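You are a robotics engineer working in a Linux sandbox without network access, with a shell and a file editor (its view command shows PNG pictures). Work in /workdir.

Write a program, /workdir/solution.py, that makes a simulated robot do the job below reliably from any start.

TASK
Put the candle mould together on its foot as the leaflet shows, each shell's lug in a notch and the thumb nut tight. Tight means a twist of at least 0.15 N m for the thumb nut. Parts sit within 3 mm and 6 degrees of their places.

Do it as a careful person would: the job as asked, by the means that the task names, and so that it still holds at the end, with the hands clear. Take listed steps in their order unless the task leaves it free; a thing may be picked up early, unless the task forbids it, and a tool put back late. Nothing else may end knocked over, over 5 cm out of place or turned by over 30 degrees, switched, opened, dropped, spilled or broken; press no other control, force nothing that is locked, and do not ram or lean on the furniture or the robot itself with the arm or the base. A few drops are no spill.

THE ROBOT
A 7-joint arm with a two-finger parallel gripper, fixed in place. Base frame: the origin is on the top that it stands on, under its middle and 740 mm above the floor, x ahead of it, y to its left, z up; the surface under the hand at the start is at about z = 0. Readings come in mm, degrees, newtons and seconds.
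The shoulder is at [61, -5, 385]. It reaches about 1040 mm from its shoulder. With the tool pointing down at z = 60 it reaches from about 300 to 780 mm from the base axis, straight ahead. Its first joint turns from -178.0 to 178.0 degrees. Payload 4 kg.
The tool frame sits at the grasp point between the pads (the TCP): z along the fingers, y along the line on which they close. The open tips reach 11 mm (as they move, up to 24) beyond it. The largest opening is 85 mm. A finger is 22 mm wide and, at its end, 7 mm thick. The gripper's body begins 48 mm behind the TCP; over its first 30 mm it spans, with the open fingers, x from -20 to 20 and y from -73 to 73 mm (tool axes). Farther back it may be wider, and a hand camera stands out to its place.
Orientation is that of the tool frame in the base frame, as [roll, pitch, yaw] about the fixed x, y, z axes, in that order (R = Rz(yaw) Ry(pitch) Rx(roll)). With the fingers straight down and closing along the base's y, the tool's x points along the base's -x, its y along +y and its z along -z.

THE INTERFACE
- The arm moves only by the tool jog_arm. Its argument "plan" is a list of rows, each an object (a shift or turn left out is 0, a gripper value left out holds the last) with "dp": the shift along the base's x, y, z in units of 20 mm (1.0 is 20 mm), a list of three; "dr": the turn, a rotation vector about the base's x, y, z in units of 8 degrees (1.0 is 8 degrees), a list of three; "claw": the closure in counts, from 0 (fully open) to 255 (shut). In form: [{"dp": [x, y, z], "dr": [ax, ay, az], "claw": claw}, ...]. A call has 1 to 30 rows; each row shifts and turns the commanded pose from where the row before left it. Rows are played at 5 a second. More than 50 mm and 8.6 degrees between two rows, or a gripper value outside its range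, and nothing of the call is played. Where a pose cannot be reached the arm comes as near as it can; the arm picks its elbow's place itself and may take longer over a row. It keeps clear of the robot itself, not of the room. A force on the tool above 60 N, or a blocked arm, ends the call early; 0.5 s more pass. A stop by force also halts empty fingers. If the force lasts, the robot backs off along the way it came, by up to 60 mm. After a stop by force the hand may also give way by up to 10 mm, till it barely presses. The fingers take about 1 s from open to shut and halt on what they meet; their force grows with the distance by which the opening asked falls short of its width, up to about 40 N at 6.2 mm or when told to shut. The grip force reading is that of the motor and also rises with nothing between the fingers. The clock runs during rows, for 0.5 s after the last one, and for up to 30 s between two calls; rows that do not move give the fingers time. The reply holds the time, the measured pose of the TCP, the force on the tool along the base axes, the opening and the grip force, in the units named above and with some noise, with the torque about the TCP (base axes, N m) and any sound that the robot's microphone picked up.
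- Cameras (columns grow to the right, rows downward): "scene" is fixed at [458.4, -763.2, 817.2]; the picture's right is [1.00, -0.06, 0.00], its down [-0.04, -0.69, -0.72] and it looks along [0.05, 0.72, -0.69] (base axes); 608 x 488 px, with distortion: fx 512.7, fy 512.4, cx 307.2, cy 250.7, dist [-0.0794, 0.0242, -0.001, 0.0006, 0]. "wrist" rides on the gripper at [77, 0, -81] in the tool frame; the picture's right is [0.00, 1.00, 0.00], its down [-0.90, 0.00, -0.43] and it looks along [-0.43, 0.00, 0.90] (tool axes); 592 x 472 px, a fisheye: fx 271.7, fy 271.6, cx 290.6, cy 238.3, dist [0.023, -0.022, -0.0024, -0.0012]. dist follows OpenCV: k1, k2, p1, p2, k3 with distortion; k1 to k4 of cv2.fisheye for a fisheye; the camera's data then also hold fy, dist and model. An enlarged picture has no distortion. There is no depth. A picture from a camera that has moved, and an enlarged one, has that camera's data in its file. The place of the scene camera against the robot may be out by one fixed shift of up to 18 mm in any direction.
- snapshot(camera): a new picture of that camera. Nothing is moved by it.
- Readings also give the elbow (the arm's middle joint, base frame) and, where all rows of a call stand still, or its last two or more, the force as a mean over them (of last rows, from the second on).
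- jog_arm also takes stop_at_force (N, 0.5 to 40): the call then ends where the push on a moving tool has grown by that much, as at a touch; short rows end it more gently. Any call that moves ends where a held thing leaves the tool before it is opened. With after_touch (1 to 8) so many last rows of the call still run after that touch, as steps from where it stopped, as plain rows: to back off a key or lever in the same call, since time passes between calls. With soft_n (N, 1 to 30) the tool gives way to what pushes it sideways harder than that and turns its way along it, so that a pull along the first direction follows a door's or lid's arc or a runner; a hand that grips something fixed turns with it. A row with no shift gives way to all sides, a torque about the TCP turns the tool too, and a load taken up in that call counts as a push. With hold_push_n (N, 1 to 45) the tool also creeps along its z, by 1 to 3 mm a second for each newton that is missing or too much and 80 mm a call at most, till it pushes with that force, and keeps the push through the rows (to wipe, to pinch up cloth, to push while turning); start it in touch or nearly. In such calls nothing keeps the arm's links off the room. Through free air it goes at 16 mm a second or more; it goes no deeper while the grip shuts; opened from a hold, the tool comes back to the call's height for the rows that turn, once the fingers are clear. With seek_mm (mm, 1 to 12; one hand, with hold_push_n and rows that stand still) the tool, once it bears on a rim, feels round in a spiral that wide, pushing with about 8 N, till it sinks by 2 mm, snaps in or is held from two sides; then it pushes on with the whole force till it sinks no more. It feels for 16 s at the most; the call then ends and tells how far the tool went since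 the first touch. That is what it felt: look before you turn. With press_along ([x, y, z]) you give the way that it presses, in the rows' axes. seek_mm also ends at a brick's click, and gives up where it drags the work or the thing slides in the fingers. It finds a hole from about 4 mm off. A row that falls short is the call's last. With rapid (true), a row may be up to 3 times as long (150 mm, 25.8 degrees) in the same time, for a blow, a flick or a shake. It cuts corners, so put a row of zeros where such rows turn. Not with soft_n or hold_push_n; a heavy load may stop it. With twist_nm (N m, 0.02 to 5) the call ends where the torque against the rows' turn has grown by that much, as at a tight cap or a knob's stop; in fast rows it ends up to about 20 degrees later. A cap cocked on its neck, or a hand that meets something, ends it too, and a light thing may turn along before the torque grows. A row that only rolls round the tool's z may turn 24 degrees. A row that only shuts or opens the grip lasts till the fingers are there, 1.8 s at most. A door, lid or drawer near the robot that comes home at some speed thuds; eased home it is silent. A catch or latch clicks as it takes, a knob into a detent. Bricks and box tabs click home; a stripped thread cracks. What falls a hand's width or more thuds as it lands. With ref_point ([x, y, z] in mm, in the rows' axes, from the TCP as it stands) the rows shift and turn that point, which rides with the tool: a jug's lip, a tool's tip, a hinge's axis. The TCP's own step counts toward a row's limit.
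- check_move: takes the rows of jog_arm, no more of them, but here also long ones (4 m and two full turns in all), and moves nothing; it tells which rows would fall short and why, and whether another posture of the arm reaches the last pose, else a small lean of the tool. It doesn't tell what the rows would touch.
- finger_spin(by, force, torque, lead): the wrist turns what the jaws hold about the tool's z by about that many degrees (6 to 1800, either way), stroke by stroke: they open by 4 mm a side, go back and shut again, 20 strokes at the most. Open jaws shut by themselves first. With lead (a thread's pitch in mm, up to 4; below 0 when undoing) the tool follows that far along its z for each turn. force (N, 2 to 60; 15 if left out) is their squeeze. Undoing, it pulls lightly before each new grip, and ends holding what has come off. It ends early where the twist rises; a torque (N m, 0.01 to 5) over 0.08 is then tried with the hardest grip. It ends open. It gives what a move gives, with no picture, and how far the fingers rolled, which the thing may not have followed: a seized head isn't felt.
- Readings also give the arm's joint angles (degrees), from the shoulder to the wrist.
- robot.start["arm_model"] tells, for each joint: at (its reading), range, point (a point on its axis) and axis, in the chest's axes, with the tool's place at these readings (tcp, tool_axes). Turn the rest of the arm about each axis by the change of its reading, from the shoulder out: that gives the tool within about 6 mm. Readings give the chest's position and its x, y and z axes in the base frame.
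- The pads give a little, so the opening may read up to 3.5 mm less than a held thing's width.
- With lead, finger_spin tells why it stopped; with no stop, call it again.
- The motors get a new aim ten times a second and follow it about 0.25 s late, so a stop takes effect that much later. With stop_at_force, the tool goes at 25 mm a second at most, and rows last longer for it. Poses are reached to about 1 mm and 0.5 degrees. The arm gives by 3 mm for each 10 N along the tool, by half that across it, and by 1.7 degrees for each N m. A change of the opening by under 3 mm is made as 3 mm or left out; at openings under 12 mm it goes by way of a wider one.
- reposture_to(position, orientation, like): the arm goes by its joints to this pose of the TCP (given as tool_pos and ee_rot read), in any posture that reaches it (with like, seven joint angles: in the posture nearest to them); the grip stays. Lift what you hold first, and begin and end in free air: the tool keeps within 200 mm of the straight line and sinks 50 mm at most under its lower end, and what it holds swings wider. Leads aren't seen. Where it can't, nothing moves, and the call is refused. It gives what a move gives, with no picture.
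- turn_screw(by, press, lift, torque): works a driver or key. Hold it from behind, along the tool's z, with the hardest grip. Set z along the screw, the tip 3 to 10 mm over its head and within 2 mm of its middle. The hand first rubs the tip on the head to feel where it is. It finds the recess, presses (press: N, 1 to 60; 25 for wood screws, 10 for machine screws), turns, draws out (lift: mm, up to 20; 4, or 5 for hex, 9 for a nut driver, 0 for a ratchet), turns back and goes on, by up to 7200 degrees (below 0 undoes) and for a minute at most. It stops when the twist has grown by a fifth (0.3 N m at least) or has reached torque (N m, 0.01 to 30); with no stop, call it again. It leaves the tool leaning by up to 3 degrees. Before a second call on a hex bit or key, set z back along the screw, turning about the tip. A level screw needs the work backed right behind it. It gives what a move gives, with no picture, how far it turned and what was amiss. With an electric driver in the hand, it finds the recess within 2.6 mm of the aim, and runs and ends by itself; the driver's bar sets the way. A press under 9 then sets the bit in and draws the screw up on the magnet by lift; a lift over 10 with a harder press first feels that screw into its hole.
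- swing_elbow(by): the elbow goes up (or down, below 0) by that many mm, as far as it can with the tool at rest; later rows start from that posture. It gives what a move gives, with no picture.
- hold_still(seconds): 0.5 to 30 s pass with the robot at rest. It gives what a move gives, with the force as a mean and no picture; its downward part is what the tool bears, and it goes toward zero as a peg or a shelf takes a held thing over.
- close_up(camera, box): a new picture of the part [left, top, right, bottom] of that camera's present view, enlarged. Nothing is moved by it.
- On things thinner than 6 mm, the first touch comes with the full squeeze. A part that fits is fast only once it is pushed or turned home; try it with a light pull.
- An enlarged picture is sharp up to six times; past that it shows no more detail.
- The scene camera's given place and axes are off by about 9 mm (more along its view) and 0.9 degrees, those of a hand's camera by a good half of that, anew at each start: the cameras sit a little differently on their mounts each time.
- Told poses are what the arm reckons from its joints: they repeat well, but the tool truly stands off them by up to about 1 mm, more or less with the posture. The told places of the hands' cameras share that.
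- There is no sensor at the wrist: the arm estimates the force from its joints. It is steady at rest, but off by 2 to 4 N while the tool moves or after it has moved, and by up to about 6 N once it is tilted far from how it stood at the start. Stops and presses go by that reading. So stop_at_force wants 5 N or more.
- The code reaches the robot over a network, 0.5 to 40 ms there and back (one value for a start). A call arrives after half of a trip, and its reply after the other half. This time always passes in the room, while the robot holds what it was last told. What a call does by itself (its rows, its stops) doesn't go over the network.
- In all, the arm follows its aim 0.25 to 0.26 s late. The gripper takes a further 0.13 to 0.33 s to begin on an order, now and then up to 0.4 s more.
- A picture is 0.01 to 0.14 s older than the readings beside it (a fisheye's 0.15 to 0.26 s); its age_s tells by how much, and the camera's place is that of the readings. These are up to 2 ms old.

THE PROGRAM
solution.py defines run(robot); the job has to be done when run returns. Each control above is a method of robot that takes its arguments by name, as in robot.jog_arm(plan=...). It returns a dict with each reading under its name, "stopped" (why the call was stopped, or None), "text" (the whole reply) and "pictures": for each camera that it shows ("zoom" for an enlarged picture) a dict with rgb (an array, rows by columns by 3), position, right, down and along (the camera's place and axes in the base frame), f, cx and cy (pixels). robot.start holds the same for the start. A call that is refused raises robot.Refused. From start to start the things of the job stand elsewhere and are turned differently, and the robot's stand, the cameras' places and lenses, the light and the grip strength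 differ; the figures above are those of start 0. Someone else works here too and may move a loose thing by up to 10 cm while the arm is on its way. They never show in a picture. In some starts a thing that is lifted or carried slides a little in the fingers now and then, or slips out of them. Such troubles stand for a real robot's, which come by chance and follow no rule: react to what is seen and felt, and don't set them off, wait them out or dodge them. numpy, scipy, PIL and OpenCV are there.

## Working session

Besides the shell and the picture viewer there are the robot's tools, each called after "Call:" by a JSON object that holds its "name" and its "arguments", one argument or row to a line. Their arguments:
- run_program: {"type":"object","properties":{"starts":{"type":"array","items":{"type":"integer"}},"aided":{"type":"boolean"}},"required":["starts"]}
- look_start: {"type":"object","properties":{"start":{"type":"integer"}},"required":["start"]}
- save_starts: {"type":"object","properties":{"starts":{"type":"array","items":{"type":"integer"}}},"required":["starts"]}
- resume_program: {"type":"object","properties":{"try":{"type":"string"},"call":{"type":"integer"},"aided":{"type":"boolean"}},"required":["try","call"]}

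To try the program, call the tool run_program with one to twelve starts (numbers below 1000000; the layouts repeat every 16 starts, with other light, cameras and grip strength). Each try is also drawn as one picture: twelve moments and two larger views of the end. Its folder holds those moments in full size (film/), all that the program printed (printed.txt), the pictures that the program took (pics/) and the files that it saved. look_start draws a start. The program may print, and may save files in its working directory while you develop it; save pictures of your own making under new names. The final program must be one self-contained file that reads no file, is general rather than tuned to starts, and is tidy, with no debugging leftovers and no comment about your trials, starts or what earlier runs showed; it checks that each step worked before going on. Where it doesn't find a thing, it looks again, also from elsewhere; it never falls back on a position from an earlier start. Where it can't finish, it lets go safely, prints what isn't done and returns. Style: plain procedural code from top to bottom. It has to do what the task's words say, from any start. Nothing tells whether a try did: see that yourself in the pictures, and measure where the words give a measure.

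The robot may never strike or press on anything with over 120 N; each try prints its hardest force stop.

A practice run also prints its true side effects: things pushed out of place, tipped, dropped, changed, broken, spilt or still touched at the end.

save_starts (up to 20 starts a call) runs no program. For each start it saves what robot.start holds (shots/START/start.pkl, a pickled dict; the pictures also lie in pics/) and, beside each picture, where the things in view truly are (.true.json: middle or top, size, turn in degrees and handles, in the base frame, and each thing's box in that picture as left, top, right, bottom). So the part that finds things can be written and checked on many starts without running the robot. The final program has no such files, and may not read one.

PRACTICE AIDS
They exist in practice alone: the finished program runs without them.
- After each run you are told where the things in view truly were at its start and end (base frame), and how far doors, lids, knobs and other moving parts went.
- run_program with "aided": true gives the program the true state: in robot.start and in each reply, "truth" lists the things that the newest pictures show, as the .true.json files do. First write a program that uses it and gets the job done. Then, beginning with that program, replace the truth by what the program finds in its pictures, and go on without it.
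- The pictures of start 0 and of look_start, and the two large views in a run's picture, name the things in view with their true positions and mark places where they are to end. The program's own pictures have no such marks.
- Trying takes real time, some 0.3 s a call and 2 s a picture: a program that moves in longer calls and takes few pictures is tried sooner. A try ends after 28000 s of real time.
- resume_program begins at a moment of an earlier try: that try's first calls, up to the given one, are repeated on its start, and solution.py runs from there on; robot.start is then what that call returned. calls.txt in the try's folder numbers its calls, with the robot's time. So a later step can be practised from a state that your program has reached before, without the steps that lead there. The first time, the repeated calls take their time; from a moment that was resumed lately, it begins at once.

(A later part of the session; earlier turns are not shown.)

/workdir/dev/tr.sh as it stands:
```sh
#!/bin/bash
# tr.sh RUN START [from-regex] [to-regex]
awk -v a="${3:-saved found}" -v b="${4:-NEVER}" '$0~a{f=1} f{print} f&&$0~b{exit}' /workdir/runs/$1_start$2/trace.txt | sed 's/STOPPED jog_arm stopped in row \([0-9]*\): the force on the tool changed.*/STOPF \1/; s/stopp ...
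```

```bash
cd /workdir; cat src/i_see.py; cat src/d_fit.py; cat src/c_parts.py
```

```text
# ---------------------------------------------------------------- measuring

def blockers_for(name, here):
    """The other parts near a place, which may hide some of the named one there."""
    held = STATE["held"][0] if STATE["held"] else None
    return [(SHAPES[other], pose) for other, pose in STATE["places"].items()
            if other not in (name, held) and other in SHAPES and np.linalg.norm(pose[:3, 3] - here) < 220]


def corners(name, pose):
    low, high = SHAPES[name]["low"], SHAPES[name]["high"]
    return carry(pose, np.stack(np.meshgrid(*zip(low, high)), -1).reshape(-1, 3))


def zoom_on_foot(margin=8.0):
    marks = [[0, 0, ROD_TIP], [45, 0, 13], [-45, 0, 13], [0, 45, 13], [0, -45, 13]]
    return zoom_on(carry(STATE["places"]["foot"], marks), margin)


def measure_foot(views):
    """Refits the foot, with all that is on it, if the views show it near its noted pose; gives how well they do."""
    shape, foot = SHAPES["foot"], STATE["places"]["foot"]
    blockers, slack = blockers_for("foot", foot[:3, 3]), (3, 3, 1, 0.15, 0.15, 1)
    pose, score = refine(shape, foot, views, slack, 1.5, blockers)
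    if score < 0.4:
        starts = [foot @ rot_z(turn) for turn in (0, -5, 5)]
        other, share = best_fit(shape, starts, views, slack[:5] + (3,), 14, blockers, 0.25)
        trace("  foot wide", score, share)
        if score < 0.28 or share > score + 0.12:
            pose, score = other, share
    trace("foot", score, pose[:3, 3] - foot[:3, 3], heading(pose[:3, 0]), "tip", carry(pose, [0, 0, ROD_TIP]))
    if score < 0.28:
        return 0.0
    move_foot(pose)
    return score


def foot_in_view(view, reach):
    """The foot's pose as this one view alone tells it, and how well it fits."""
    camera = camera_of(view)
    way = unit(carry(STATE["places"]["foot"], [0, 0, 40]) - camera[:3, 3])
    across = unit(np.cross(way, camera[:3, 1]))
    starts = best_shifts(SHAPES["foot"], STATE["places"]["foot"], [view], reach,
                         axes=np.c_[across, np.cross(way, across)], count=3)
    slack = 15, 15, 15, 0.7, 0.7, 3
    return best_of(refine(SHAPES["foot"], start, [view], slack, 3.0, finest=0.35) for start, _ in starts)


def align_mount(sights):
    """Sets the camera's mount and the foot's pose so that all sights of the foot agree."""
    marks = np.array([[0, 0, ROD_TIP], [0, 0, 90], [40, 0, 22], [-40, 0, 22], [0, 40, 22], [0, -40, 22]])
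    foot = STATE["places"]["foot"]

    def unpack(x):
        return MOUNT @ shift(*x[:3]) @ spin(x[3:6]), foot @ shift(*x[6:9]) @ rot_z(x[9])

    def misses(x):
        mount, pose = unpack(x)
        rays = [unit(carry(inverse(view["hand"] @ mount) @ pose, marks)) - unit(carry(seen, marks))
                for view, seen in sights]
        return np.r_[np.ravel(rays) / 0.002, x[:3] / 6, x[3:6] / 0.6, (pose[2, 3] - 0.3) / 0.4]

    STATE["mount"], STATE["places"]["foot"] = unpack(least_squares(misses, np.zeros(10), loss="soft_l1").x)


def polish_mount(views):
    """Refines the camera's mount and the foot's pose together on the views' edges; gives the share met."""
    shape = SHAPES["foot"]
    for width in (1.0, 0.6, 0.4, 0.25):
        foot = STATE["places"]["foot"]
        match = gather(shape, foot, views, 2.5 * width, ())
        jacobian = np.c_[match["by_pose"], match["by_mount"]]
        step = solve_step(match, jacobian, (3, 3, 0.01, 0.01, 0.01, 2, 2, 2, 2, 0.3, 0.3, 0.3), [width] * 6)
        STATE["places"]["foot"] = nudged(foot, step[:6], carry(foot, shape["middle"]))
        STATE["mount"] = STATE["mount"] @ shift(*step[6:9]) @ spin(step[9:])
    return float(agreement(match, jacobian @ step, 0.25)[0].mean())


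def calibrate(guess):
    """Looks at the foot from several sides, and so finds it and how the camera sits on the hand."""
    STATE["places"]["foot"], sights, misses = guess, [], 0
    for span, slant, side in ((330, 15, 0), (300, 40, 90), (250, 50, 120), (240, 50, 180), (330, 45, 215),
                              (250, 46, 270), (230, 25, 340)):
        point = carry(STATE["places"]["foot"], [0, 0, 80])
        if misses > 1 or not go_to_look(point, [span], [slant], heading(point) + side + np.arange(-40, 41, 10), 20.0):
            continue
        for view in zoom_on_foot(25):
            pose, score = foot_in_view(view, 30 if len(sights) < 3 else 12)
            trace("calibration view", span, slant, side, score, pose[:3, 3])
            misses = 0 if score > 0.3 else misses + 1
            if not misses:
                sights.append((view, inverse(camera_of(view)) @ pose))
                align_mount(sights)
    views = [view for view, _ in sights]
    if misses > 1 or len(views) < 3 or polish_mount(views) < 0.3:
        del STATE["places"]["foot"]
        STATE["mount"] = MOUNT
        return False
    foot = STATE["places"]["foot"]
    fits = [refine(SHAPES["foot"], foot @ rot_z(turn), views, (0.3, 0.3, 0.1, 0.01, 0.01, 1), 0.5) for turn in (0, 90)]
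    STATE["places"]["foot"] = best_of(fits)[0]
    STATE["level"] = STATE["places"]["foot"][2, 3]
    trace("calibrated", [f[1] for f in fits], STATE["mount"][:3, 3], turn_between(MOUNT, STATE["mount"]), STATE["places"]["foot"][:3, 3], heading(STATE["places"]["foot"][:3, 0]))
    return True

# ---------------------------------------------------------------- pictures and edge fitting

def to_pixels(view, points):
    """Pixel places of points given in the camera's frame."""
    x, y, z = points[..., 0], points[..., 1], points[..., 2]
    if view.get("model") == "fisheye":
        radius = np.hypot(x, y) + 1e-9
        angle = np.arctan2(radius, z)
        scale = angle * np.polyval(np.r_[view["dist"][::-1], 1], angle ** 2) / radius
    else:
        scale = 1 / np.maximum(z, 1.0)
    return np.stack([x * scale * view["f"] + view["cx"], y * scale * view.get("fy", view["f"]) + view["cy"]], -1)


def camera_of(view):
    return view["hand"] @ STATE["mount"]


def in_frame(view, pixels, margin=3):
    rows, columns = view["rgb"].shape[:2]
    u, v = pixels[..., 0], pixels[..., 1]
    good = (u > margin) & (v > margin) & (u < columns - 1 - margin) & (v < rows - 1 - margin)
    if view.get("model") == "fisheye":
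        good &= np.hypot(u - view["cx"], v - view["cy"]) < 1.03 * view["f"]
    return good


def slopes(view, blur):
    """Gradients of the picture's three channels, in units of a just clear edge."""
    blur = min((1.0, 1.6, 2.5, 4.0), key=lambda level: abs(level - blur))
    store = STATE["slopes"]
    found = [entry for entry in store if entry[0] is view and entry[1] == blur]
    if not found:
        smooth = cv2.GaussianBlur(np.log(view["rgb"].astype(np.float32) + 40), (0, 0), blur)
        across, down = (cv2.Sobel(smooth, cv2.CV_32F, *way, ksize=1) * (1.25 * blur) for way in ((1, 0), (0, 1)))
        grain = np.median(np.sqrt((across ** 2 + down ** 2).sum(2))[::3, ::3])
        level = np.float32(0.035 + 1.5 * min(grain, 0.05))
        found = [(view, blur, (across / level, down / level))]
        store[:] = store[-7:] + found
    return found[0][2]


def edge_matches(view, points, tangents, reach, pivot):
    """For each model point the picture's edges across it, and how poses move it across.

    Gives the edges' offsets in mm, their strengths from 0 to 1, and the offset's
    derivatives by the thing's pose and by the camera's mount.
    """
    camera = camera_of(view)
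    local = carry(inverse(camera), points)
    pixels = to_pixels(view, local)
    bend = np.stack([(to_pixels(view, local + 0.1 * axis) - pixels) / 0.1 for axis in np.eye(3)], -1)
    along = np.einsum("nij,nj->ni", bend, tangents @ camera[:3, :3])
    normal = unit(np.c_[-along[:, 1], along[:, 0]])
    pull = np.einsum("ni,nij->nj", normal, bend)
    density = np.linalg.norm(pull, axis=1)
    keep = in_frame(view, pixels) & (local[:, 2] > 20) & (np.linalg.norm(along, axis=1) > 0.2 * density)
    if keep.sum() < 3:
        return None
    points, local, pixels, normal, density = (a[keep] for a in (points, local, pixels, normal, density))
    pull = pull[keep] / density[:, None]
    span = max(reach * np.median(density), 3.0)
    stride = max(span / 24, 0.7)
    steps = np.arange(-np.ceil(span / stride) - 1, np.ceil(span / stride) + 2) * stride
    spots = (pixels[:, None] + normal[:, None] * steps[None, :, None]).astype(np.float32)
    across, down = (cv2.remap(image, spots[..., 0], spots[..., 1], cv2.INTER_LINEAR)
                    for image in slopes(view, max(1.1 * stride, 0.14 * np.median(density))))
    nx, ny = normal[:, 0, None, None], normal[:, 1, None, None]
    steep = np.sqrt(((across * nx + down * ny) ** 2).sum(2))
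    power = np.maximum(steep ** 2 - 5 * ((across * ny - down * nx) ** 2).sum(2), 0)[:, 1:-1]
    before, here, after = steep[:, :-2], steep[:, 1:-1], steep[:, 2:]
    strength = np.where((here > before) & (here >= after), power / (power + 1), 0)
    offset = steps[1:-1] + stride * 0.5 * (before - after) / np.minimum(before - 2 * here + after, -1e-6)
    best = np.argsort(-strength, 1)[:, :6]
    strength = np.take_along_axis(strength, best, 1)
    offset = np.where(strength > 0, np.take_along_axis(offset, best, 1), 0) / density[:, None]
    world = pull @ camera[:3, :3].T
    degree = np.pi / 180
    return {"offset": offset, "strength": strength, "pixel": 1 / density, "keep": keep,
            "by_pose": np.c_[world, np.cross(points - pivot, world) * degree],
            "by_mount": -np.c_[pull, np.cross(local, pull) * degree]}


def agreement(match, moved, width):
    """How well each point meets an edge after moving by that much, and where that edge is."""
    width = np.maximum(width, 0.7 * match["pixel"])[:, None]
    vote = match["strength"] * np.exp(-0.5 * ((match["offset"] - moved[..., None]) / width) ** 2)
    best = vote.argmax(-1)
    return vote.max(-1), match["offset"][np.arange(len(width)), best]


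def gather(shape, pose, views, reach, blockers, every=1):
    pivot = carry(pose, shape["middle"])
    found = []
    for view in views:
        edges = seen_edges(shape, pose, camera_of(view)[:3, 3], list(blockers) + view.get("blockers", []), every)
        match = edge_matches(view, *edges, reach, pivot)
        if match:
            match.pop("keep")
            found.append(match)
    return {key: np.concatenate([match[key] for match in found]) for key in found[0]} if found else None


def solve_step(match, jacobian, slack, widths, start=None, anchor=0.0):
    """Least-squares step that lays the points on edges; slack is the spread allowed to each unknown."""
    step = np.zeros(jacobian.shape[1]) if start is None else start
    stiff = 1 / np.asarray(slack, float) ** 2
    for width in widths:
        weight, offset = agreement(match, jacobian @ step, width)
        weight = weight / (np.maximum(width, match["pixel"]) * 2) ** 2
        step = np.linalg.solve(jacobian.T * weight @ jacobian + np.diag(stiff),
                               jacobian.T @ (weight * offset) - stiff * anchor)
    return step



def refine(shape, pose, views, slack, reach, blockers=(), axes=np.eye(3), finest=0.25):
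    """The pose that lays the shape on the views' edges, and the share of its edges that are met.

    slack is the spread allowed to shifts along and turns about the axes; reach is how far off it may start.
    """
    basis, total = np.kron(np.eye(2), axes), np.zeros(6)
    widths = np.geomspace(max(reach, 0.5), finest, 3 + int(np.log2(max(reach, 0.5) / finest)))
    for width in widths:
        match = gather(shape, pose, views, 2.5 * width, blockers, 2 if width > 1 else 1)
        if match is None or len(match["pixel"]) < 15:
            return pose, 0.0
        jacobian = match["by_pose"] @ basis
        step = solve_step(match, jacobian, slack, [width] * 5, anchor=total)
        pose, total = nudged(pose, basis @ step, carry(pose, shape["middle"])), total + step
    return pose, float(agreement(match, jacobian @ step, finest)[0].mean())


def best_shifts(shape, pose, views, reach, blockers=(), axes=np.eye(3)[:, :2], count=1):
    """The poses, shifted along two axes by up to reach, at which the most edges are met, with their shares."""
    match = gather(shape, pose, views, 1.3 * reach, blockers, 3)
    if match is None:
        return [(pose, 0.0)]
    grid = np.stack(np.meshgrid(*[np.linspace(-reach, reach, 25)] * 2), -1) @ axes.T
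    score = agreement(match, grid @ match["by_pose"][:, :3].T, reach / 14)[0].mean(-1)
    peaks = np.flatnonzero(score == ndimage.maximum_filter(score, 3))
    peaks = peaks[np.argsort(-score.ravel()[peaks])[:count]]
    return [(shift(*grid.reshape(-1, 3)[k]) @ pose, score.flat[k]) for k in peaks]


def best_of(fits):
    return max(fits, key=lambda fit: fit[1])


def best_fit(shape, starts, views, slack, reach, blockers=(), finest=0.3):
    """The best fit that can be had from these poses, which may be off along the table by up to reach."""
    rough = [fit for start in starts for fit in best_shifts(shape, start, views, reach, blockers, count=2)]
    rough.sort(key=lambda fit: -fit[1])
    count = min(2 + len(starts) // 5, 8)
    return best_of(refine(shape, pose, views, slack, 2.0, blockers, finest=finest) for pose, _ in rough[:count])



# ---------------------------------------------------------------- the mould's parts

def band_shape(bore, outer):
    return make_shape([(bore + 0.6, 0), (outer, 0), (outer, 14), (bore + 0.6, 14), (bore, 13.2), (bore, 0.8)],
                      mute=(4, 5))


def bar_shape():
    angle = np.arange(0, 2 * np.pi, 0.35)
    radial = np.c_[np.cos(angle), np.sin(angle), 0 * angle]
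    hole = [(3.18 * radial + [0, 0, height], np.cross([0, 0, 1], radial), [0, 0, way])
            for height, way in ((9, 1), (0, -1))]
    return make_shape(boxes=[((-36, -9, 0), (36, 9, 9))], extra=hole)


ROD_TIP, SOCKET_TOP, NUT_TRAVEL, PITCH = 162.0, 30.6, 5.0, 0.8
SHELL = make_shape([(19.95, 0), (22.95, 0), (22.95, 34.8), (29.45, 34.8), (29.45, 38.9), (25.9, 38.9), (25.9, 74.2),
                    (25.4, 74.9), (22.95, 74.9), (22.95, 108), (21.9, 109.8), (19.95, 109.8)],
                   half=True, boxes=[((21, -2.8, 0), (30, 2.8, 20))])
SHAPES = {
    "foot": make_shape([(0, 12.6), (31, 12.6), (31, 13.6), (31, SOCKET_TOP), (25, SOCKET_TOP), (23.5, 29.1),
                        (23.5, 13.6), (2.5, 13.6), (2.5, 141.5), (2.5, 160.5), (1.5, ROD_TIP), (0, ROD_TIP)],
                       slot=0.171, mute=(1,), boxes=[((-57, -57, 0), (57, 57, 12.2))]),
    "plug": make_shape([(2.9, 0), (23, 0), (23, 2.55), (19.4, 2.55), (19.4, 24.1), (17, 26.65), (2.9, 26.65)]),
    "first shell": SHELL,
    "second shell": SHELL,
    "blue band": band_shape(26.6, 30.2),
    "yellow band": band_shape(23.6, 28.0),
    "collar": make_shape([(23.5, 0), (27.85, 0), (29.5, 21.25), (25.95, 21.25), (19.9, 9.25), (19.9, 7.25),
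                          (23.5, 7.25)]),
    "wick bar": bar_shape(),
    "thumb nut": make_shape([(2.5, 0), (7.1, 0), (7.1, 5), (13.37, 5), (13.37, 15), (3.17, 15), (2.5, 14)],
                            spacing=1.0),
}
TRAY_RIMS = [((-105, 96, 0), (105, 100, 9)), ((-105, -100, 0), (105, -96, 9)),
             ((101, -100, 0), (105, 100, 9)), ((-105, -100, 0), (-101, 100, 9))]
TRAY = make_shape(boxes=TRAY_RIMS + [((-103, -98, 0), (103, 98, 5))], spacing=5.0)

# In the leaflet's order. seat is the height of the part's underside over the foot's where it ends, entry where it
# is lined up. The pads close on its width and stay above grip. rests lists the angles from upright at which it
# can lie on the table, and hull the (radius, bottom, top) of cylinders that hold it.
HALF_TUBE = {"seat": 16.2, "entry": 46.0, "width": 45.9, "grip": 88.0, "rests": (0, 95.4, -90),
             "hull": [(30, 0, 39), (26, 39, 75), (23, 75, 110)]}
PARTS = {
    "plug": {"seat": 13.6, "entry": 168.0, "width": 38.8, "grip": 11.0, "rests": (0, 99.5, 180),
             "hull": [(23, 0, 3), (19.5, 3, 27)]},
    "first shell": HALF_TUBE,
    "second shell": HALF_TUBE,
    "blue band": {"seat": 55.1, "entry": 134.0, "width": 60.4, "grip": 2.5, "rests": (0, 90), "hull": [(30.2, 0, 14)]},
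    "yellow band": {"seat": 91.1, "entry": 134.0, "width": 56.0, "grip": 2.5, "rests": (0, 90), "hull": [(28, 0, 14)]},
    "collar": {"seat": 118.8, "entry": 134.0, "width": 59.0, "grip": 4.0, "rests": (0, 85.6, 180),
               "hull": [(29.5, 0, 21.3)]},
    "wick bar": {"seat": 140.0, "entry": 168.0, "width": 18.0, "grip": 2.2, "rests": (0, 90), "hull": []},
    "thumb nut": {"seat": 149.0, "entry": 168.0, "width": 26.7, "grip": 4.5, "rests": (0, 90, 180),
                  "hull": [(13.4, 0, 15)]},
}
```

```bash
cd /workdir; W=220 dev/tr.sh 046 253 | cut -c1-220 | tail -n +1 | head -220; cat runs/046_start253/printed.txt; nproc
```

```text
[213 c110] saved found
[213 c110] plan plug None 7.14 45 38.8 False [55.42 49.42 0.0 116.28 -99.62 -45.67 20.17] [41.2 34.9 0.0 121.74 -144.9 -62.93 18.79]
[228 c117] part plug [0.92] 0.93 [0.91 -0.44 1.94] [520.77 191.72 5.74] 150.02
[230 c119] part plug [0.54] 0.01 [-0.04 0.03 0.2] [520.72 191.74 5.95] 150.0
[230 c119] PRINT The plug is not where it was seen.
[249 c130] plug spots [[[496.0 132.0] 0.4399999976158142] [[92.0 152.0] 0.009999999776482582] [[584.0 12.0] 0.009999999776482582] [[456.0 -88.0] 0.009999999776482582]]
[254 c134] inspect plug [496.0 132.0] 0 0 1 0.67 [497.68 133.12 6.53] 0.01 loose 0.68 0.74
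[254 c134] plan plug None 6.63 45 38.8 False [50.57 53.35 0.0 100.53 -128.86 -58.35 28.95] [33.3 39.55 0.0 108.92 -151.85 -71.59 20.4]
[266 c139] part plug [0.89] 0.9 [0.55 -0.42 -0.69] [498.23 132.7 5.84] 119.99
[269 c141] part plug [0.72] 0.88 [0.18 -0.15 -0.75] [498.4 132.55 5.09] 119.97
[272 c143]   feel [-0.28 -0.34 -0.54] [0.6 -1.9 3.6]
[274 c144] gripped 33.2 28.4 [0.8 0.5 4.0]
[278 c148] in hand plug 0.84 [0.73 0.38 0.95] [-0.1 -0.03 -0.08] w 33.2 28.6
[283 c153] foot 0.63 [-0.13 -0.56 0.17] 162.52 tip [365.47 -90.67 162.55]
[286 c155] in hand plug 0.88 [0.02 -0.02 -0.07] [-0.03 -0.26 0.15] w 33.2 29.5
[287 c156]   feel [0.73 0.11 -0.28] [-0.3 -0.5 2.1]
[288 c157]   feel [-0.27 -0.21 -0.58] [0.2 0.1 2.2]
[295 c162]   feel [-0.15 0.32 0.62] [0.3 -1.6 3.0]
[300 c163]   feel [-0.02 -1.03 1.32] [-1.1 -3.7 4.8]
[303 c164]   feel [-0.1 -0.82 0.02] [1.2 -5.6 6.6]
[304 c165]     push 10.42 0.0 38.1
[305 c166]     push 9.02 -1.7 38.1
[306 c167]     push 8.62 2.0 38.1
[307 c168]     push 8.52 4.1 38.1
[308 c169]     push 8.52 8.8 38.1
[310 c170]     push 8.52 9.9 38.1
[311 c171]     push 7.42 12.3 38.1
[312 c172]     push 7.22 14.3 38.1
[313 c173]     push 5.32 14.7 38.1
[314 c174]     push 4.72 15.7 38.1
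[315 c175]     push 4.42 19.0 38.1
[316 c176]     push 1.82 16.6 38.1
[317 c177]     push 1.52 19.6 38.1
[318 c178]     push -1.48 12.8 38.1
[328 c183] STOPF 10
[329 c184]   feel [0.71 1.24 2.51] [0.6 1.8 9.7]
[330 c185]     push 7.51 0.0 16.4
[331 c186]     push 7.21 5.0 16.4
[332 c187]     push 5.91 5.5 16.4
[334 c188]     push 4.31 4.1 16.4
[335 c189]     push 3.51 5.9 16.4
[336 c190]     push 3.01 9.4 16.4
[337 c191]     push 2.91 13.5 16.4
[338 c192]     push 2.91 16.5 16.8
[339 c193]     push 2.91 20.4 16.8
[340 c194]     push 2.91 23.0 16.8
[341 c195]     push 2.81 27.5 16.8
[342 c196]     push 2.81 29.9 16.8
[344 c197]     push 2.81 34.8 16.8
[345 c198]     push 2.81 36.8 16.8
[346 c199]     push 2.71 40.5 16.8
[347 c200]     push 2.71 43.0 16.8
[348 c201]     push 2.71 47.8 17.1
[349 c202]     push 2.61 50.3 17.1
[351 c203] pressed -0.39
[362 c210] foot 0.52 [-1.62 1.38 0.7] 162.5 tip [363.09 -88.92 163.25]
[362 c211] CHECK plug 0.85 [-0.22 -0.21 -0.13] lean 0.55 yaw 0.0
[362 c211] saved plug
[362 c211] plan first shell None 6.55 -15 45.9 False [-1.42 57.78 0.0 59.38 -10.47 74.23 -38.58] [-23.7 20.93 0.0 106.64 1.44 67.57 5.54]
[390 c220] part first shell [0.83] 0.84 [-0.26 -0.21 -0.58] [624.32 54.01 -1.31] 136.01
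[392 c222] part first shell [0.72] 0.87 [0.22 -0.04 0.09] [624.54 53.97 -1.22] 135.78
[396 c224]   feel [-0.03 0.55 -0.84] [1.1 -1.0 0.9]
[397 c225] gripped 45.8 25.0 [1.4 -1.1 1.4]
[401 c229] in hand first shell 0.8 [0.19 -0.24 0.06] [-0.22 -0.51 -0.32] w 45.8 25.2
[408 c235] foot 0.63 [-1.15 2.3 -1.64] 162.62 tip [365.41 -87.53 160.91]
[410 c237] in hand first shell 0.8 [0.02 -0.02 -0.07] [-0.01 -0.02 0.07] w 45.8 25.5
[416 c238]   feel [0.26 -0.31 -0.49] [1.2 -2.2 1.1]
[416 c239] in hand first shell 0.78 [-0.04 0.01 0.07] [-0.02 0.04 -0.04] w 45.8 25.2
[417 c240]   feel [-0.23 0.35 -0.07] [0.9 -0.2 0.1]
[423 c245]   feel [0.16 -0.39 -0.56] [-0.1 0.6 1.5]
[426 c246]   feel [0.35 -0.55 0.44] [0.4 0.4 2.5]
[436 c252]   foot wide 0.36 0.36
[436 c252] foot 0.36 [2.67 1.24 -0.19] 162.65 tip [367.52 -85.88 160.72]
[436 c253] CHECK first shell 0.62 [-0.18 1.31 1.25] lean 0.67 yaw 0.11
[436 c253] saved first_shell
[436 c253] plan second shell None 5.98 -15 45.9 False [5.46 37.02 0.0 107.55 24.53 38.74 67.96] [-22.82 21.14 0.0 106.7 1.66 67.56 4.59]
[448 c259] part second shell [0.63] 0.65 [-0.18 0.14 0.42] [498.21 -56.72 -1.26] 92.97
[450 c261] part second shell [0.61] 0.68 [-0.09 -0.04 0.3] [498.13 -56.76 -0.95] 93.01
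[454 c263]   feel [-0.48 -0.03 -0.28] [-0.9 -1.6 3.4]
[455 c264] gripped 45.8 25.7 [-0.5 -2.0 3.8]
[458 c266] STOPPED jog_arm stopped in row 4: the held thing left the tool
[459 c267] PRINT The second shell has left the fingers.
[459 c267] LOST 36.0 0.1 [498.13 -57.66 27.85]
[474 c276] second shell spots [[[476.0 -104.0] 1.8899999856948853] [[84.0 -112.0] 0.8799999952316284] [[152.0 -124.0] 0.8299999833106995] [[332.0 -236.0] 0.7799999713897705]]
[480 c282] inspect second shell [476.0 -104.0] 0 0 1 0.11 [448.37 -115.22 -0.78] 34.58 loose 0.1 5.45
[480 c282] inspect second shell [476.0 -104.0] 0 0 7 0.17 [478.93 -142.77 0.27] 65.26 loose 0.18 0.82
[480 c282] inspect second shell [476.0 -104.0] 95.4 0 7 0.26 [439.77 -178.32 31.04] -134.32 loose 0.25 101.16
[480 c282] inspect second shell [476.0 -104.0] -90 0 7 0.48 [502.56 -72.52 -0.97] -156.57 loose 0.48 90.13
[480 c282] inspect second shell [476.0 -104.0] 95.4 25 7 0.23 [440.77 -179.49 31.8] 147.34 loose 0.25 91.68
[480 c282] inspect second shell [476.0 -104.0] 95.4 -25 7 0.24 [554.34 -63.2 32.15] 124.03 loose 0.25 95.86
[480 c282] inspect second shell [476.0 -104.0] 95.4 55 7 0.2 [452.32 -176.99 34.46] 139.79 loose 0.25 90.02
[480 c282] inspect second shell [476.0 -104.0] 95.4 -55 7 0.2 [529.18 -98.3 35.74] 131.62 loose 0.24 94.28
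[480 c282] plan second shell 0 11.0 60 45.9 True [-37.27 41.64 0.0 118.83 -62.1 34.43 -36.18] [-50.48 58.56 0.0 122.42 -69.0 -60.35 -1.04]
[516 c287] part second shell [0.59] 0.59 [0.15 -0.05 -0.85] [502.71 -72.57 -1.82] -58.25
[518 c289] part second shell [0.47 0.47] 0.55 [0.04 0.19 -0.19] [502.76 -72.38 -2.01] 155.55
[522 c291]   feel [0.22 0.76 -0.61] [0.0 0.1 1.5]
[524 c292] gripped 44.8 28.4 [1.4 -0.2 2.0]
[532 c297] STOPPED reposture_to refused
[538 c300] STOPPED reposture_to refused
[545 c303] STOPPED reposture_to the held thing left the tool
[545 c303] TEXT ['heard: thud thud']
[547 c304] TEXT ['heard: thud']
[547 c304] PRINT The second shell has left the fingers.
[547 c304] LOST 35.7 0.0 [144.22 -546.47 222.28]
[563 c312] second shell spots [[[288.0 328.0] 0.8799999952316284] [[260.0 224.0] 0.8399999737739563] [[256.0 104.0] 0.8199999928474426] [[104.0 -388.0] 0.7799999713897705]]
[578 c320] inspect second shell [288.0 328.0] 0 0 1 0.02 [284.41 341.76 0.36] -165.56 loose 0.03 2.72
[578 c320] inspect second shell [288.0 328.0] 0 0 7 0.02 [257.73 376.08 0.87] -75.38 loose 0.03 11.13
[578 c320] inspect second shell [288.0 328.0] 95.4 0 7 0.01 [255.36 373.62 33.74] 105.39 loose 0.02 99.06
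[578 c320] inspect second shell [288.0 328.0] -90 0 7 0.02 [310.51 319.66 0.55] -57.47 loose 0.02 92.8
[578 c320] inspect second shell [288.0 328.0] 95.4 25 7 0.01 [241.46 370.28 33.58] 28.91 loose 0.02 98.49
[578 c320] inspect second shell [288.0 328.0] 95.4 -25 7 0.01 [256.52 374.49 32.95] -174.73 loose 0.01 104.64
[578 c320] inspect second shell [288.0 328.0] 95.4 55 7 0.02 [244.7 409.55 33.53] 37.26 loose 0.02 94.65
[578 c320] inspect second shell [288.0 328.0] 95.4 -55 7 0.01 [188.82 346.37 33.25] -78.9 loose 0.02 81.69
[614 c326] inspect second shell [260.0 224.0] 0 0 1 0.03 [233.27 242.25 0.04] -12.73 loose 0.04 5.42
[614 c326] inspect second shell [260.0 224.0] 0 0 7 0.04 [232.78 238.49 0.49] -76.4 loose 0.04 4.59
[614 c326] inspect second shell [260.0 224.0] 95.4 0 7 0.01 [235.62 276.42 33.61] 72.62 loose 0.01 97.43
[614 c326] inspect second shell [260.0 224.0] -90 0 7 0.01 [234.17 130.59 0.34] -119.58 loose 0.01 93.55
[614 c326] inspect second shell [260.0 224.0] 95.4 25 7 0.01 [227.02 168.55 33.08] -168.72 loose 0.01 92.9
[614 c326] inspect second shell [260.0 224.0] 95.4 -25 7 0.01 [252.55 277.95 33.2] 138.55 loose 0.01 105.49
[614 c326] inspect second shell [260.0 224.0] 95.4 55 7 0.01 [243.11 168.01 33.42] -177.3 loose 0.01 94.42
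[614 c326] inspect second shell [260.0 224.0] 95.4 -55 7 0.01 [214.47 247.2 33.49] -152.7 loose 0.01 95.39
[652 c332] inspect second shell [256.0 104.0] 0 0 1 0.01 [241.38 134.89 0.13] -77.6 loose 0.01 2.51
[652 c332] inspect second shell [256.0 104.0] 0 0 7 0.02 [210.75 73.67 0.23] -16.73 loose 0.02 2.21
[652 c332] inspect second shell [256.0 104.0] 95.4 0 7 0.01 [239.4 47.35 33.57] -89.83 loose 0.01 96.0
[652 c332] inspect second shell [256.0 104.0] -90 0 7 0.01 [181.32 78.8 0.48] -45.28 loose 0.01 99.81
[652 c332] inspect second shell [256.0 104.0] 95.4 25 7 0.01 [238.3 9.35 33.41] -170.81 loose 0.01 97.46
[652 c332] inspect second shell [256.0 104.0] 95.4 -25 7 0.01 [220.04 132.04 33.51] -176.99 loose 0.01 95.03
[652 c332] inspect second shell [256.0 104.0] 95.4 55 7 0.01 [215.11 119.45 33.38] 3.71 loose 0.02 94.13
[652 c332] inspect second shell [256.0 104.0] 95.4 -55 7 0.01 [236.43 140.07 33.39] 176.85 loose 0.01 94.47
[693 c339] inspect second shell [104.0 -388.0] 0 0 1 0.14 [121.28 -379.68 5.23] -117.91 loose 0.14 1.46
[693 c339] inspect second shell [104.0 -388.0] 0 0 7 0.16 [140.33 -361.9 7.1] -105.38 loose 0.2 5.48
[693 c339] inspect second shell [104.0 -388.0] 95.4 0 7 0.26 [95.79 -406.33 37.41] -134.37 loose 0.26 96.32
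[693 c339] inspect second shell [104.0 -388.0] -90 0 7 0.2 [58.59 -321.72 4.57] -109.92 loose 0.26 95.81
[693 c339] inspect second shell [104.0 -388.0] 95.4 25 7 0.19 [47.48 -333.72 38.46] 55.97 loose 0.22 94.27
[693 c339] inspect second shell [104.0 -388.0] 95.4 -25 7 0.19 [73.81 -307.61 38.67] -146.27 loose 0.21 96.61
[693 c339] inspect second shell [104.0 -388.0] 95.4 55 7 0.19 [52.68 -327.7 37.12] 46.35 loose 0.36 93.97
[693 c339] inspect second shell [104.0 -388.0] 95.4 -55 7 0.22 [182.24 -334.03 39.8] 130.68 loose 0.21 97.74
[747 c358] second shell spots [[[340.0 -156.0] 1.2000000476837158] [[748.0 340.0] 1.1299999952316284] [[808.0 288.0] 1.0199999809265137] [[480.0 -444.0] 1.0]]
[759 c365] inspect second shell [340.0 -156.0] 0 0 1 0.07 [346.35 -162.16 1.42] 145.1 loose 0.12 10.4
[759 c365] inspect second shell [340.0 -156.0] 0 0 7 0.1 [343.27 -129.27 14.34] 148.2 loose 0.09 3.59
[759 c365] inspect second shell [340.0 -156.0] 95.4 0 7 0.21 [406.25 -131.05 46.04] -15.65 loose 0.22 98.13
[759 c365] inspect second shell [340.0 -156.0] -90 0 7 0.16 [319.08 -169.25 16.0] 66.49 loose 0.21 95.47
[759 c365] inspect second shell [340.0 -156.0] 95.4 25 7 0.18 [406.81 -129.97 47.39] -92.32 loose 0.26 97.21
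[759 c365] inspect second shell [340.0 -156.0] 95.4 -25 7 0.23 [405.32 -136.63 47.43] 61.38 loose 0.27 96.3
[759 c365] inspect second shell [340.0 -156.0] 95.4 55 7 0.18 [412.58 -140.72 34.28] -101.78 loose 0.2 81.25
[759 c365] inspect second shell [340.0 -156.0] 95.4 -55 7 0.19 [306.22 -109.27 32.26] -111.89 loose 0.2 99.66
[805 c372] inspect second shell [748.0 340.0] 0 0 1 0.05 [781.68 344.58 -1.4] -169.27 loose 0.08 6.45
[805 c372] inspect second shell [748.0 340.0] 0 0 7 0.08 [723.71 360.81 -0.2] 88.41 loose 0.1 9.08
[805 c372] inspect second shell [748.0 340.0] 95.4 0 7 0.09 [809.54 331.46 33.31] -44.71 loose 0.1 96.69
[805 c372] inspect second shell [748.0 340.0] -90 0 7 0.1 [807.24 414.7 1.0] 44.89 loose 0.12 88.5
[805 c372] inspect second shell [748.0 340.0] 95.4 25 7 0.11 [818.5 339.73 32.45] -125.77 loose 0.11 92.7
[805 c372] inspect second shell [748.0 340.0] 95.4 -25 7 0.1 [789.7 315.85 34.66] 31.36 loose 0.12 97.9
[805 c372] inspect second shell [748.0 340.0] 95.4 55 7 0.12 [789.95 353.42 32.54] -133.44 loose 0.3 87.69
[805 c372] inspect second shell [748.0 340.0] 95.4 -55 7 0.14 [727.15 414.35 34.32] -135.93 loose 0.3 93.91
[843 c376] inspect second shell [808.0 288.0] 0 0 1 0.06 [811.71 314.32 0.89] -120.42 loose 0.09 4.47
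[843 c376] inspect second shell [808.0 288.0] 0 0 7 0.08 [814.65 315.05 0.51] -122.22 loose 0.08 5.49
[843 c376] inspect second shell [808.0 288.0] 95.4 0 7 0.09 [804.46 324.76 31.88] 92.54 loose 0.1 106.29
[843 c376] inspect second shell [808.0 288.0] -90 0 7 0.09 [812.29 357.99 1.34] 93.62 loose 0.11 83.12
[843 c376] inspect second shell [808.0 288.0] 95.4 25 7 0.11 [722.57 265.35 31.88] 100.96 loose 0.12 93.46
[843 c376] inspect second shell [808.0 288.0] 95.4 -25 7 0.08 [817.68 248.2 34.07] -8.96 loose 0.09 96.11
[843 c376] inspect second shell [808.0 288.0] 95.4 55 7 0.1 [871.72 273.84 33.7] -130.57 loose 0.28 90.47
[843 c376] inspect second shell [808.0 288.0] 95.4 -55 7 0.11 [809.38 332.62 35.35] -135.87 loose 0.27 91.75
[885 c384] inspect second shell [480.0 -444.0] 0 0 1 0.2 [507.1 -442.65 0.57] -135.32 loose 0.24 1.22
[885 c384] inspect second shell [480.0 -444.0] 0 0 7 0.2 [507.1 -442.65 0.57] -135.32 loose 0.24 1.22
[885 c384] inspect second shell [480.0 -444.0] 95.4 0 7 0.25 [548.12 -411.44 32.91] 44.76 loose 0.28 92.46
[885 c384] inspect second shell [480.0 -444.0] -90 0 7 0.16 [516.8 -515.3 0.87] -101.81 loose 0.17 90.35
[885 c384] inspect second shell [480.0 -444.0] 95.4 25 7 0.2 [546.07 -407.86 33.93] -34.44 loose 0.31 92.83
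[885 c384] inspect second shell [480.0 -444.0] 95.4 -25 7 0.23 [447.27 -489.44 33.99] -55.41 loose 0.23 98.31
[885 c384] inspect second shell [480.0 -444.0] 95.4 55 7 0.2 [451.95 -534.13 31.34] 139.58 loose 0.16 105.35
[885 c384] inspect second shell [480.0 -444.0] 95.4 -55 7 0.22 [539.26 -447.22 33.01] 130.45 loose 0.24 92.7
[942 c404] second shell spots [[[320.0 -148.0] 1.2699999809265137] [[300.0 -376.0] 1.0399999618530273] [[88.0 -376.0] 1.0199999809265137] [[432.0 40.0] 0.8700000047683716]]
[952 c410] inspect second shell [320.0 -148.0] 0 0 1 0.07 [325.03 -155.28 1.23] 152.56 loose 0.1 12.72
[952 c410] inspect second shell [320.0 -148.0] 0 0 7 0.13 [356.32 -106.19 12.84] -106.28 loose 0.12 5.06
[952 c410] inspect second shell [320.0 -148.0] 95.4 0 7 0.15 [397.84 -178.41 32.91] -15.88 loose 0.14 90.2
[952 c410] inspect second shell [320.0 -148.0] -90 0 7 0.14 [325.1 -170.83 13.9] 55.3 loose 0.2 95.87
[952 c410] inspect second shell [320.0 -148.0] 95.4 25 7 0.22 [404.22 -131.86 47.45] -94.08 loose 0.27 97.93
[952 c410] inspect second shell [320.0 -148.0] 95.4 -25 7 0.24 [304.53 -102.27 47.55] -118.92 loose 0.28 97.33
[952 c410] inspect second shell [320.0 -148.0] 95.4 55 7 0.2 [405.92 -138.24 34.18] -101.73 loose 0.22 96.92
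[952 c410] inspect second shell [320.0 -148.0] 95.4 -55 7 0.17 [301.28 -110.16 32.94] -110.0 loose 0.23 98.91
[991 c417] inspect second shell [300.0 -376.0] 0 0 1 0.1 [313.07 -374.84 1.18] 123.96 loose 0.12 11.23
[991 c417] inspect second shell [300.0 -376.0] 0 0 7 0.1 [314.27 -362.1 -0.11] 102.38 loose 0.12 12.0
[991 c417] inspect second shell [300.0 -376.0] 95.4 0 7 0.18 [294.09 -382.49 31.98] -135.03 loose 0.17 90.57
[991 c417] inspect second shell [300.0 -376.0] -90 0 7 0.11 [283.85 -311.35 -0.28] 148.03 loose 0.14 87.49
[991 c417] inspect second shell [300.0 -376.0] 95.4 25 7 0.16 [285.98 -390.27 32.48] 106.09 loose 0.18 81.1
[991 c417] inspect second shell [300.0 -376.0] 95.4 -25 7 0.17 [397.12 -385.13 31.41] 78.73 loose 0.17 97.4
[991 c417] inspect second shell [300.0 -376.0] 95.4 55 7 0.13 [399.59 -358.31 34.71] -85.33 loose 0.26 89.02
[991 c417] inspect second shell [300.0 -376.0] 95.4 -55 7 0.15 [397.26 -381.94 32.24] 86.21 loose 0.16 100.28
[1027 c423] inspect second shell [88.0 -376.0] 0 0 1 0.12 [89.59 -361.38 5.45] -115.37 loose 0.14 1.7
[1027 c423] inspect second shell [88.0 -376.0] 0 0 7 0.12 [89.59 -361.38 5.45] -115.37 loose 0.14 1.7
[1027 c423] inspect second shell [88.0 -376.0] 95.4 0 7 0.23 [122.96 -396.09 36.1] -45.7 loose 0.26 90.8
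[1027 c423] inspect second shell [88.0 -376.0] -90 0 7 0.14 [53.88 -315.61 5.44] 107.25 loose 0.15 87.69
[1027 c423] inspect second shell [88.0 -376.0] 95.4 25 7 0.2 [119.96 -399.23 36.32] -124.51 loose 0.2 93.41
[1027 c423] inspect second shell [88.0 -376.0] 95.4 -25 7 0.21 [87.01 -423.97 31.46] 32.75 loose 0.28 98.57
[1027 c423] inspect second shell [88.0 -376.0] 95.4 55 7 0.18 [148.81 -302.63 38.56] -40.42 loose 0.22 93.0
[1027 c423] inspect second shell [88.0 -376.0] 95.4 -55 7 0.16 [72.04 -376.64 37.17] -51.7 loose 0.22 87.08
[1070 c430] inspect second shell [432.0 40.0] 0 0 1 0.12 [454.0 19.8 0.2] 132.64 loose 0.15 4.58
[1070 c430] inspect second shell [432.0 40.0] 0 0 7 0.15 [453.78 46.18 -0.33] -130.37 loose 0.22 5.1
[1070 c430] inspect second shell [432.0 40.0] 95.4 0 7 0.14 [519.67 25.9 32.36] -32.45 loose 0.31 89.83
[1070 c430] inspect second shell [432.0 40.0] -90 0 7 0.17 [439.4 11.49 0.84] -132.48 loose 0.16 88.96
[1070 c430] inspect second shell [432.0 40.0] 95.4 25 7 0.1 [384.17 53.84 35.0] 71.22 loose 0.15 83.06
[1070 c430] inspect second shell [432.0 40.0] 95.4 -25 7 0.11 [408.99 95.27 38.42] -133.26 loose 0.21 89.95
[1070 c430] inspect second shell [432.0 40.0] 95.4 55 7 0.11 [395.62 99.12 37.36] 61.33 loose 0.18 97.51
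[1070 c430] inspect second shell [432.0 40.0] 95.4 -55 7 0.08 [401.83 62.12 33.07] -124.81 loose 0.13 104.08
[1127 c449] second shell spots [[[320.0 -160.0] 1.159999966621399] [[304.0 -384.0] 1.0499999523162842] [[92.0 -388.0] 0.9900000095367432] [[72.0 -140.0] 0.9900000095367432]]
[1144 c458] inspect second shell [320.0 -160.0] 0 0 1 0.06 [350.56 -153.17 0.66] -163.09 loose 0.08 14.32
[1144 c458] inspect second shell [320.0 -160.0] 0 0 7 0.13 [355.06 -131.42 -0.65] -88.63 loose 0.13 0.93
[1144 c458] inspect second shell [320.0 -160.0] 95.4 0 7 0.19 [299.85 -110.52 33.21] 161.9 loose 0.26 91.75
[1144 c458] inspect second shell [320.0 -160.0] -90 0 7 0.11 [263.09 -103.39 0.66] -13.49 loose 0.17 97.8
[1144 c458] inspect second shell [320.0 -160.0] 95.4 25 7 0.17 [298.4 -114.37 32.4] 86.53 loose 0.25 99.12
[1144 c458] inspect second shell [320.0 -160.0] 95.4 -25 7 0.19 [301.77 -104.95 32.97] -118.71 loose 0.21 92.72
[1144 c458] inspect second shell [320.0 -160.0] 95.4 55 7 0.16 [405.99 -142.19 31.64] -103.56 loose 0.18 99.98
[1144 c458] inspect second shell [320.0 -160.0] 95.4 -55 7 0.16 [296.21 -138.01 34.72] -110.75 loose 0.26 91.19
[1190 c467] inspect second shell [304.0 -384.0] 0 0 1 0.08 [317.25 -362.6 0.16] -146.01 loose 0.18 11.17
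[1190 c467] inspect second shell [304.0 -384.0] 0 0 7 0.08 [317.32 -362.66 0.15] -145.99 loose 0.18 11.71
[1190 c467] inspect second shell [304.0 -384.0] 95.4 0 7 0.11 [287.86 -360.65 32.69] 118.91 loose 0.12 93.57
[1190 c467] inspect second shell [304.0 -384.0] -90 0 7 0.13 [371.65 -310.32 1.55] 5.68 loose 0.14 87.23
[1190 c467] inspect second shell [304.0 -384.0] 95.4 25 7 0.13 [292.41 -390.19 33.71] 101.17 loose 0.13 94.72
[1190 c467] inspect second shell [304.0 -384.0] 95.4 -25 7 0.14 [322.57 -328.32 33.2] -163.21 loose 0.15 107.05
[1190 c467] inspect second shell [304.0 -384.0] 95.4 55 7 0.18 [366.2 -300.72 35.11] -41.67 loose 0.21 88.95
[1190 c467] inspect second shell [304.0 -384.0] 95.4 -55 7 0.12 [289.35 -382.25 33.65] -46.1 loose 0.19 89.95
The plug is not where it was seen.
The second shell has left the fingers.
The second shell has left the fingers.
Not done: the second shell is not fitted.
Not done: the blue band is not fitted.
Not done: the yellow band is not fitted.
Not done: the collar is not fitted.
Not done: the wick bar is not fitted.
Not done: the thumb nut is not fitted.
Not done: the thumb nut is not known to be tight.
2
```

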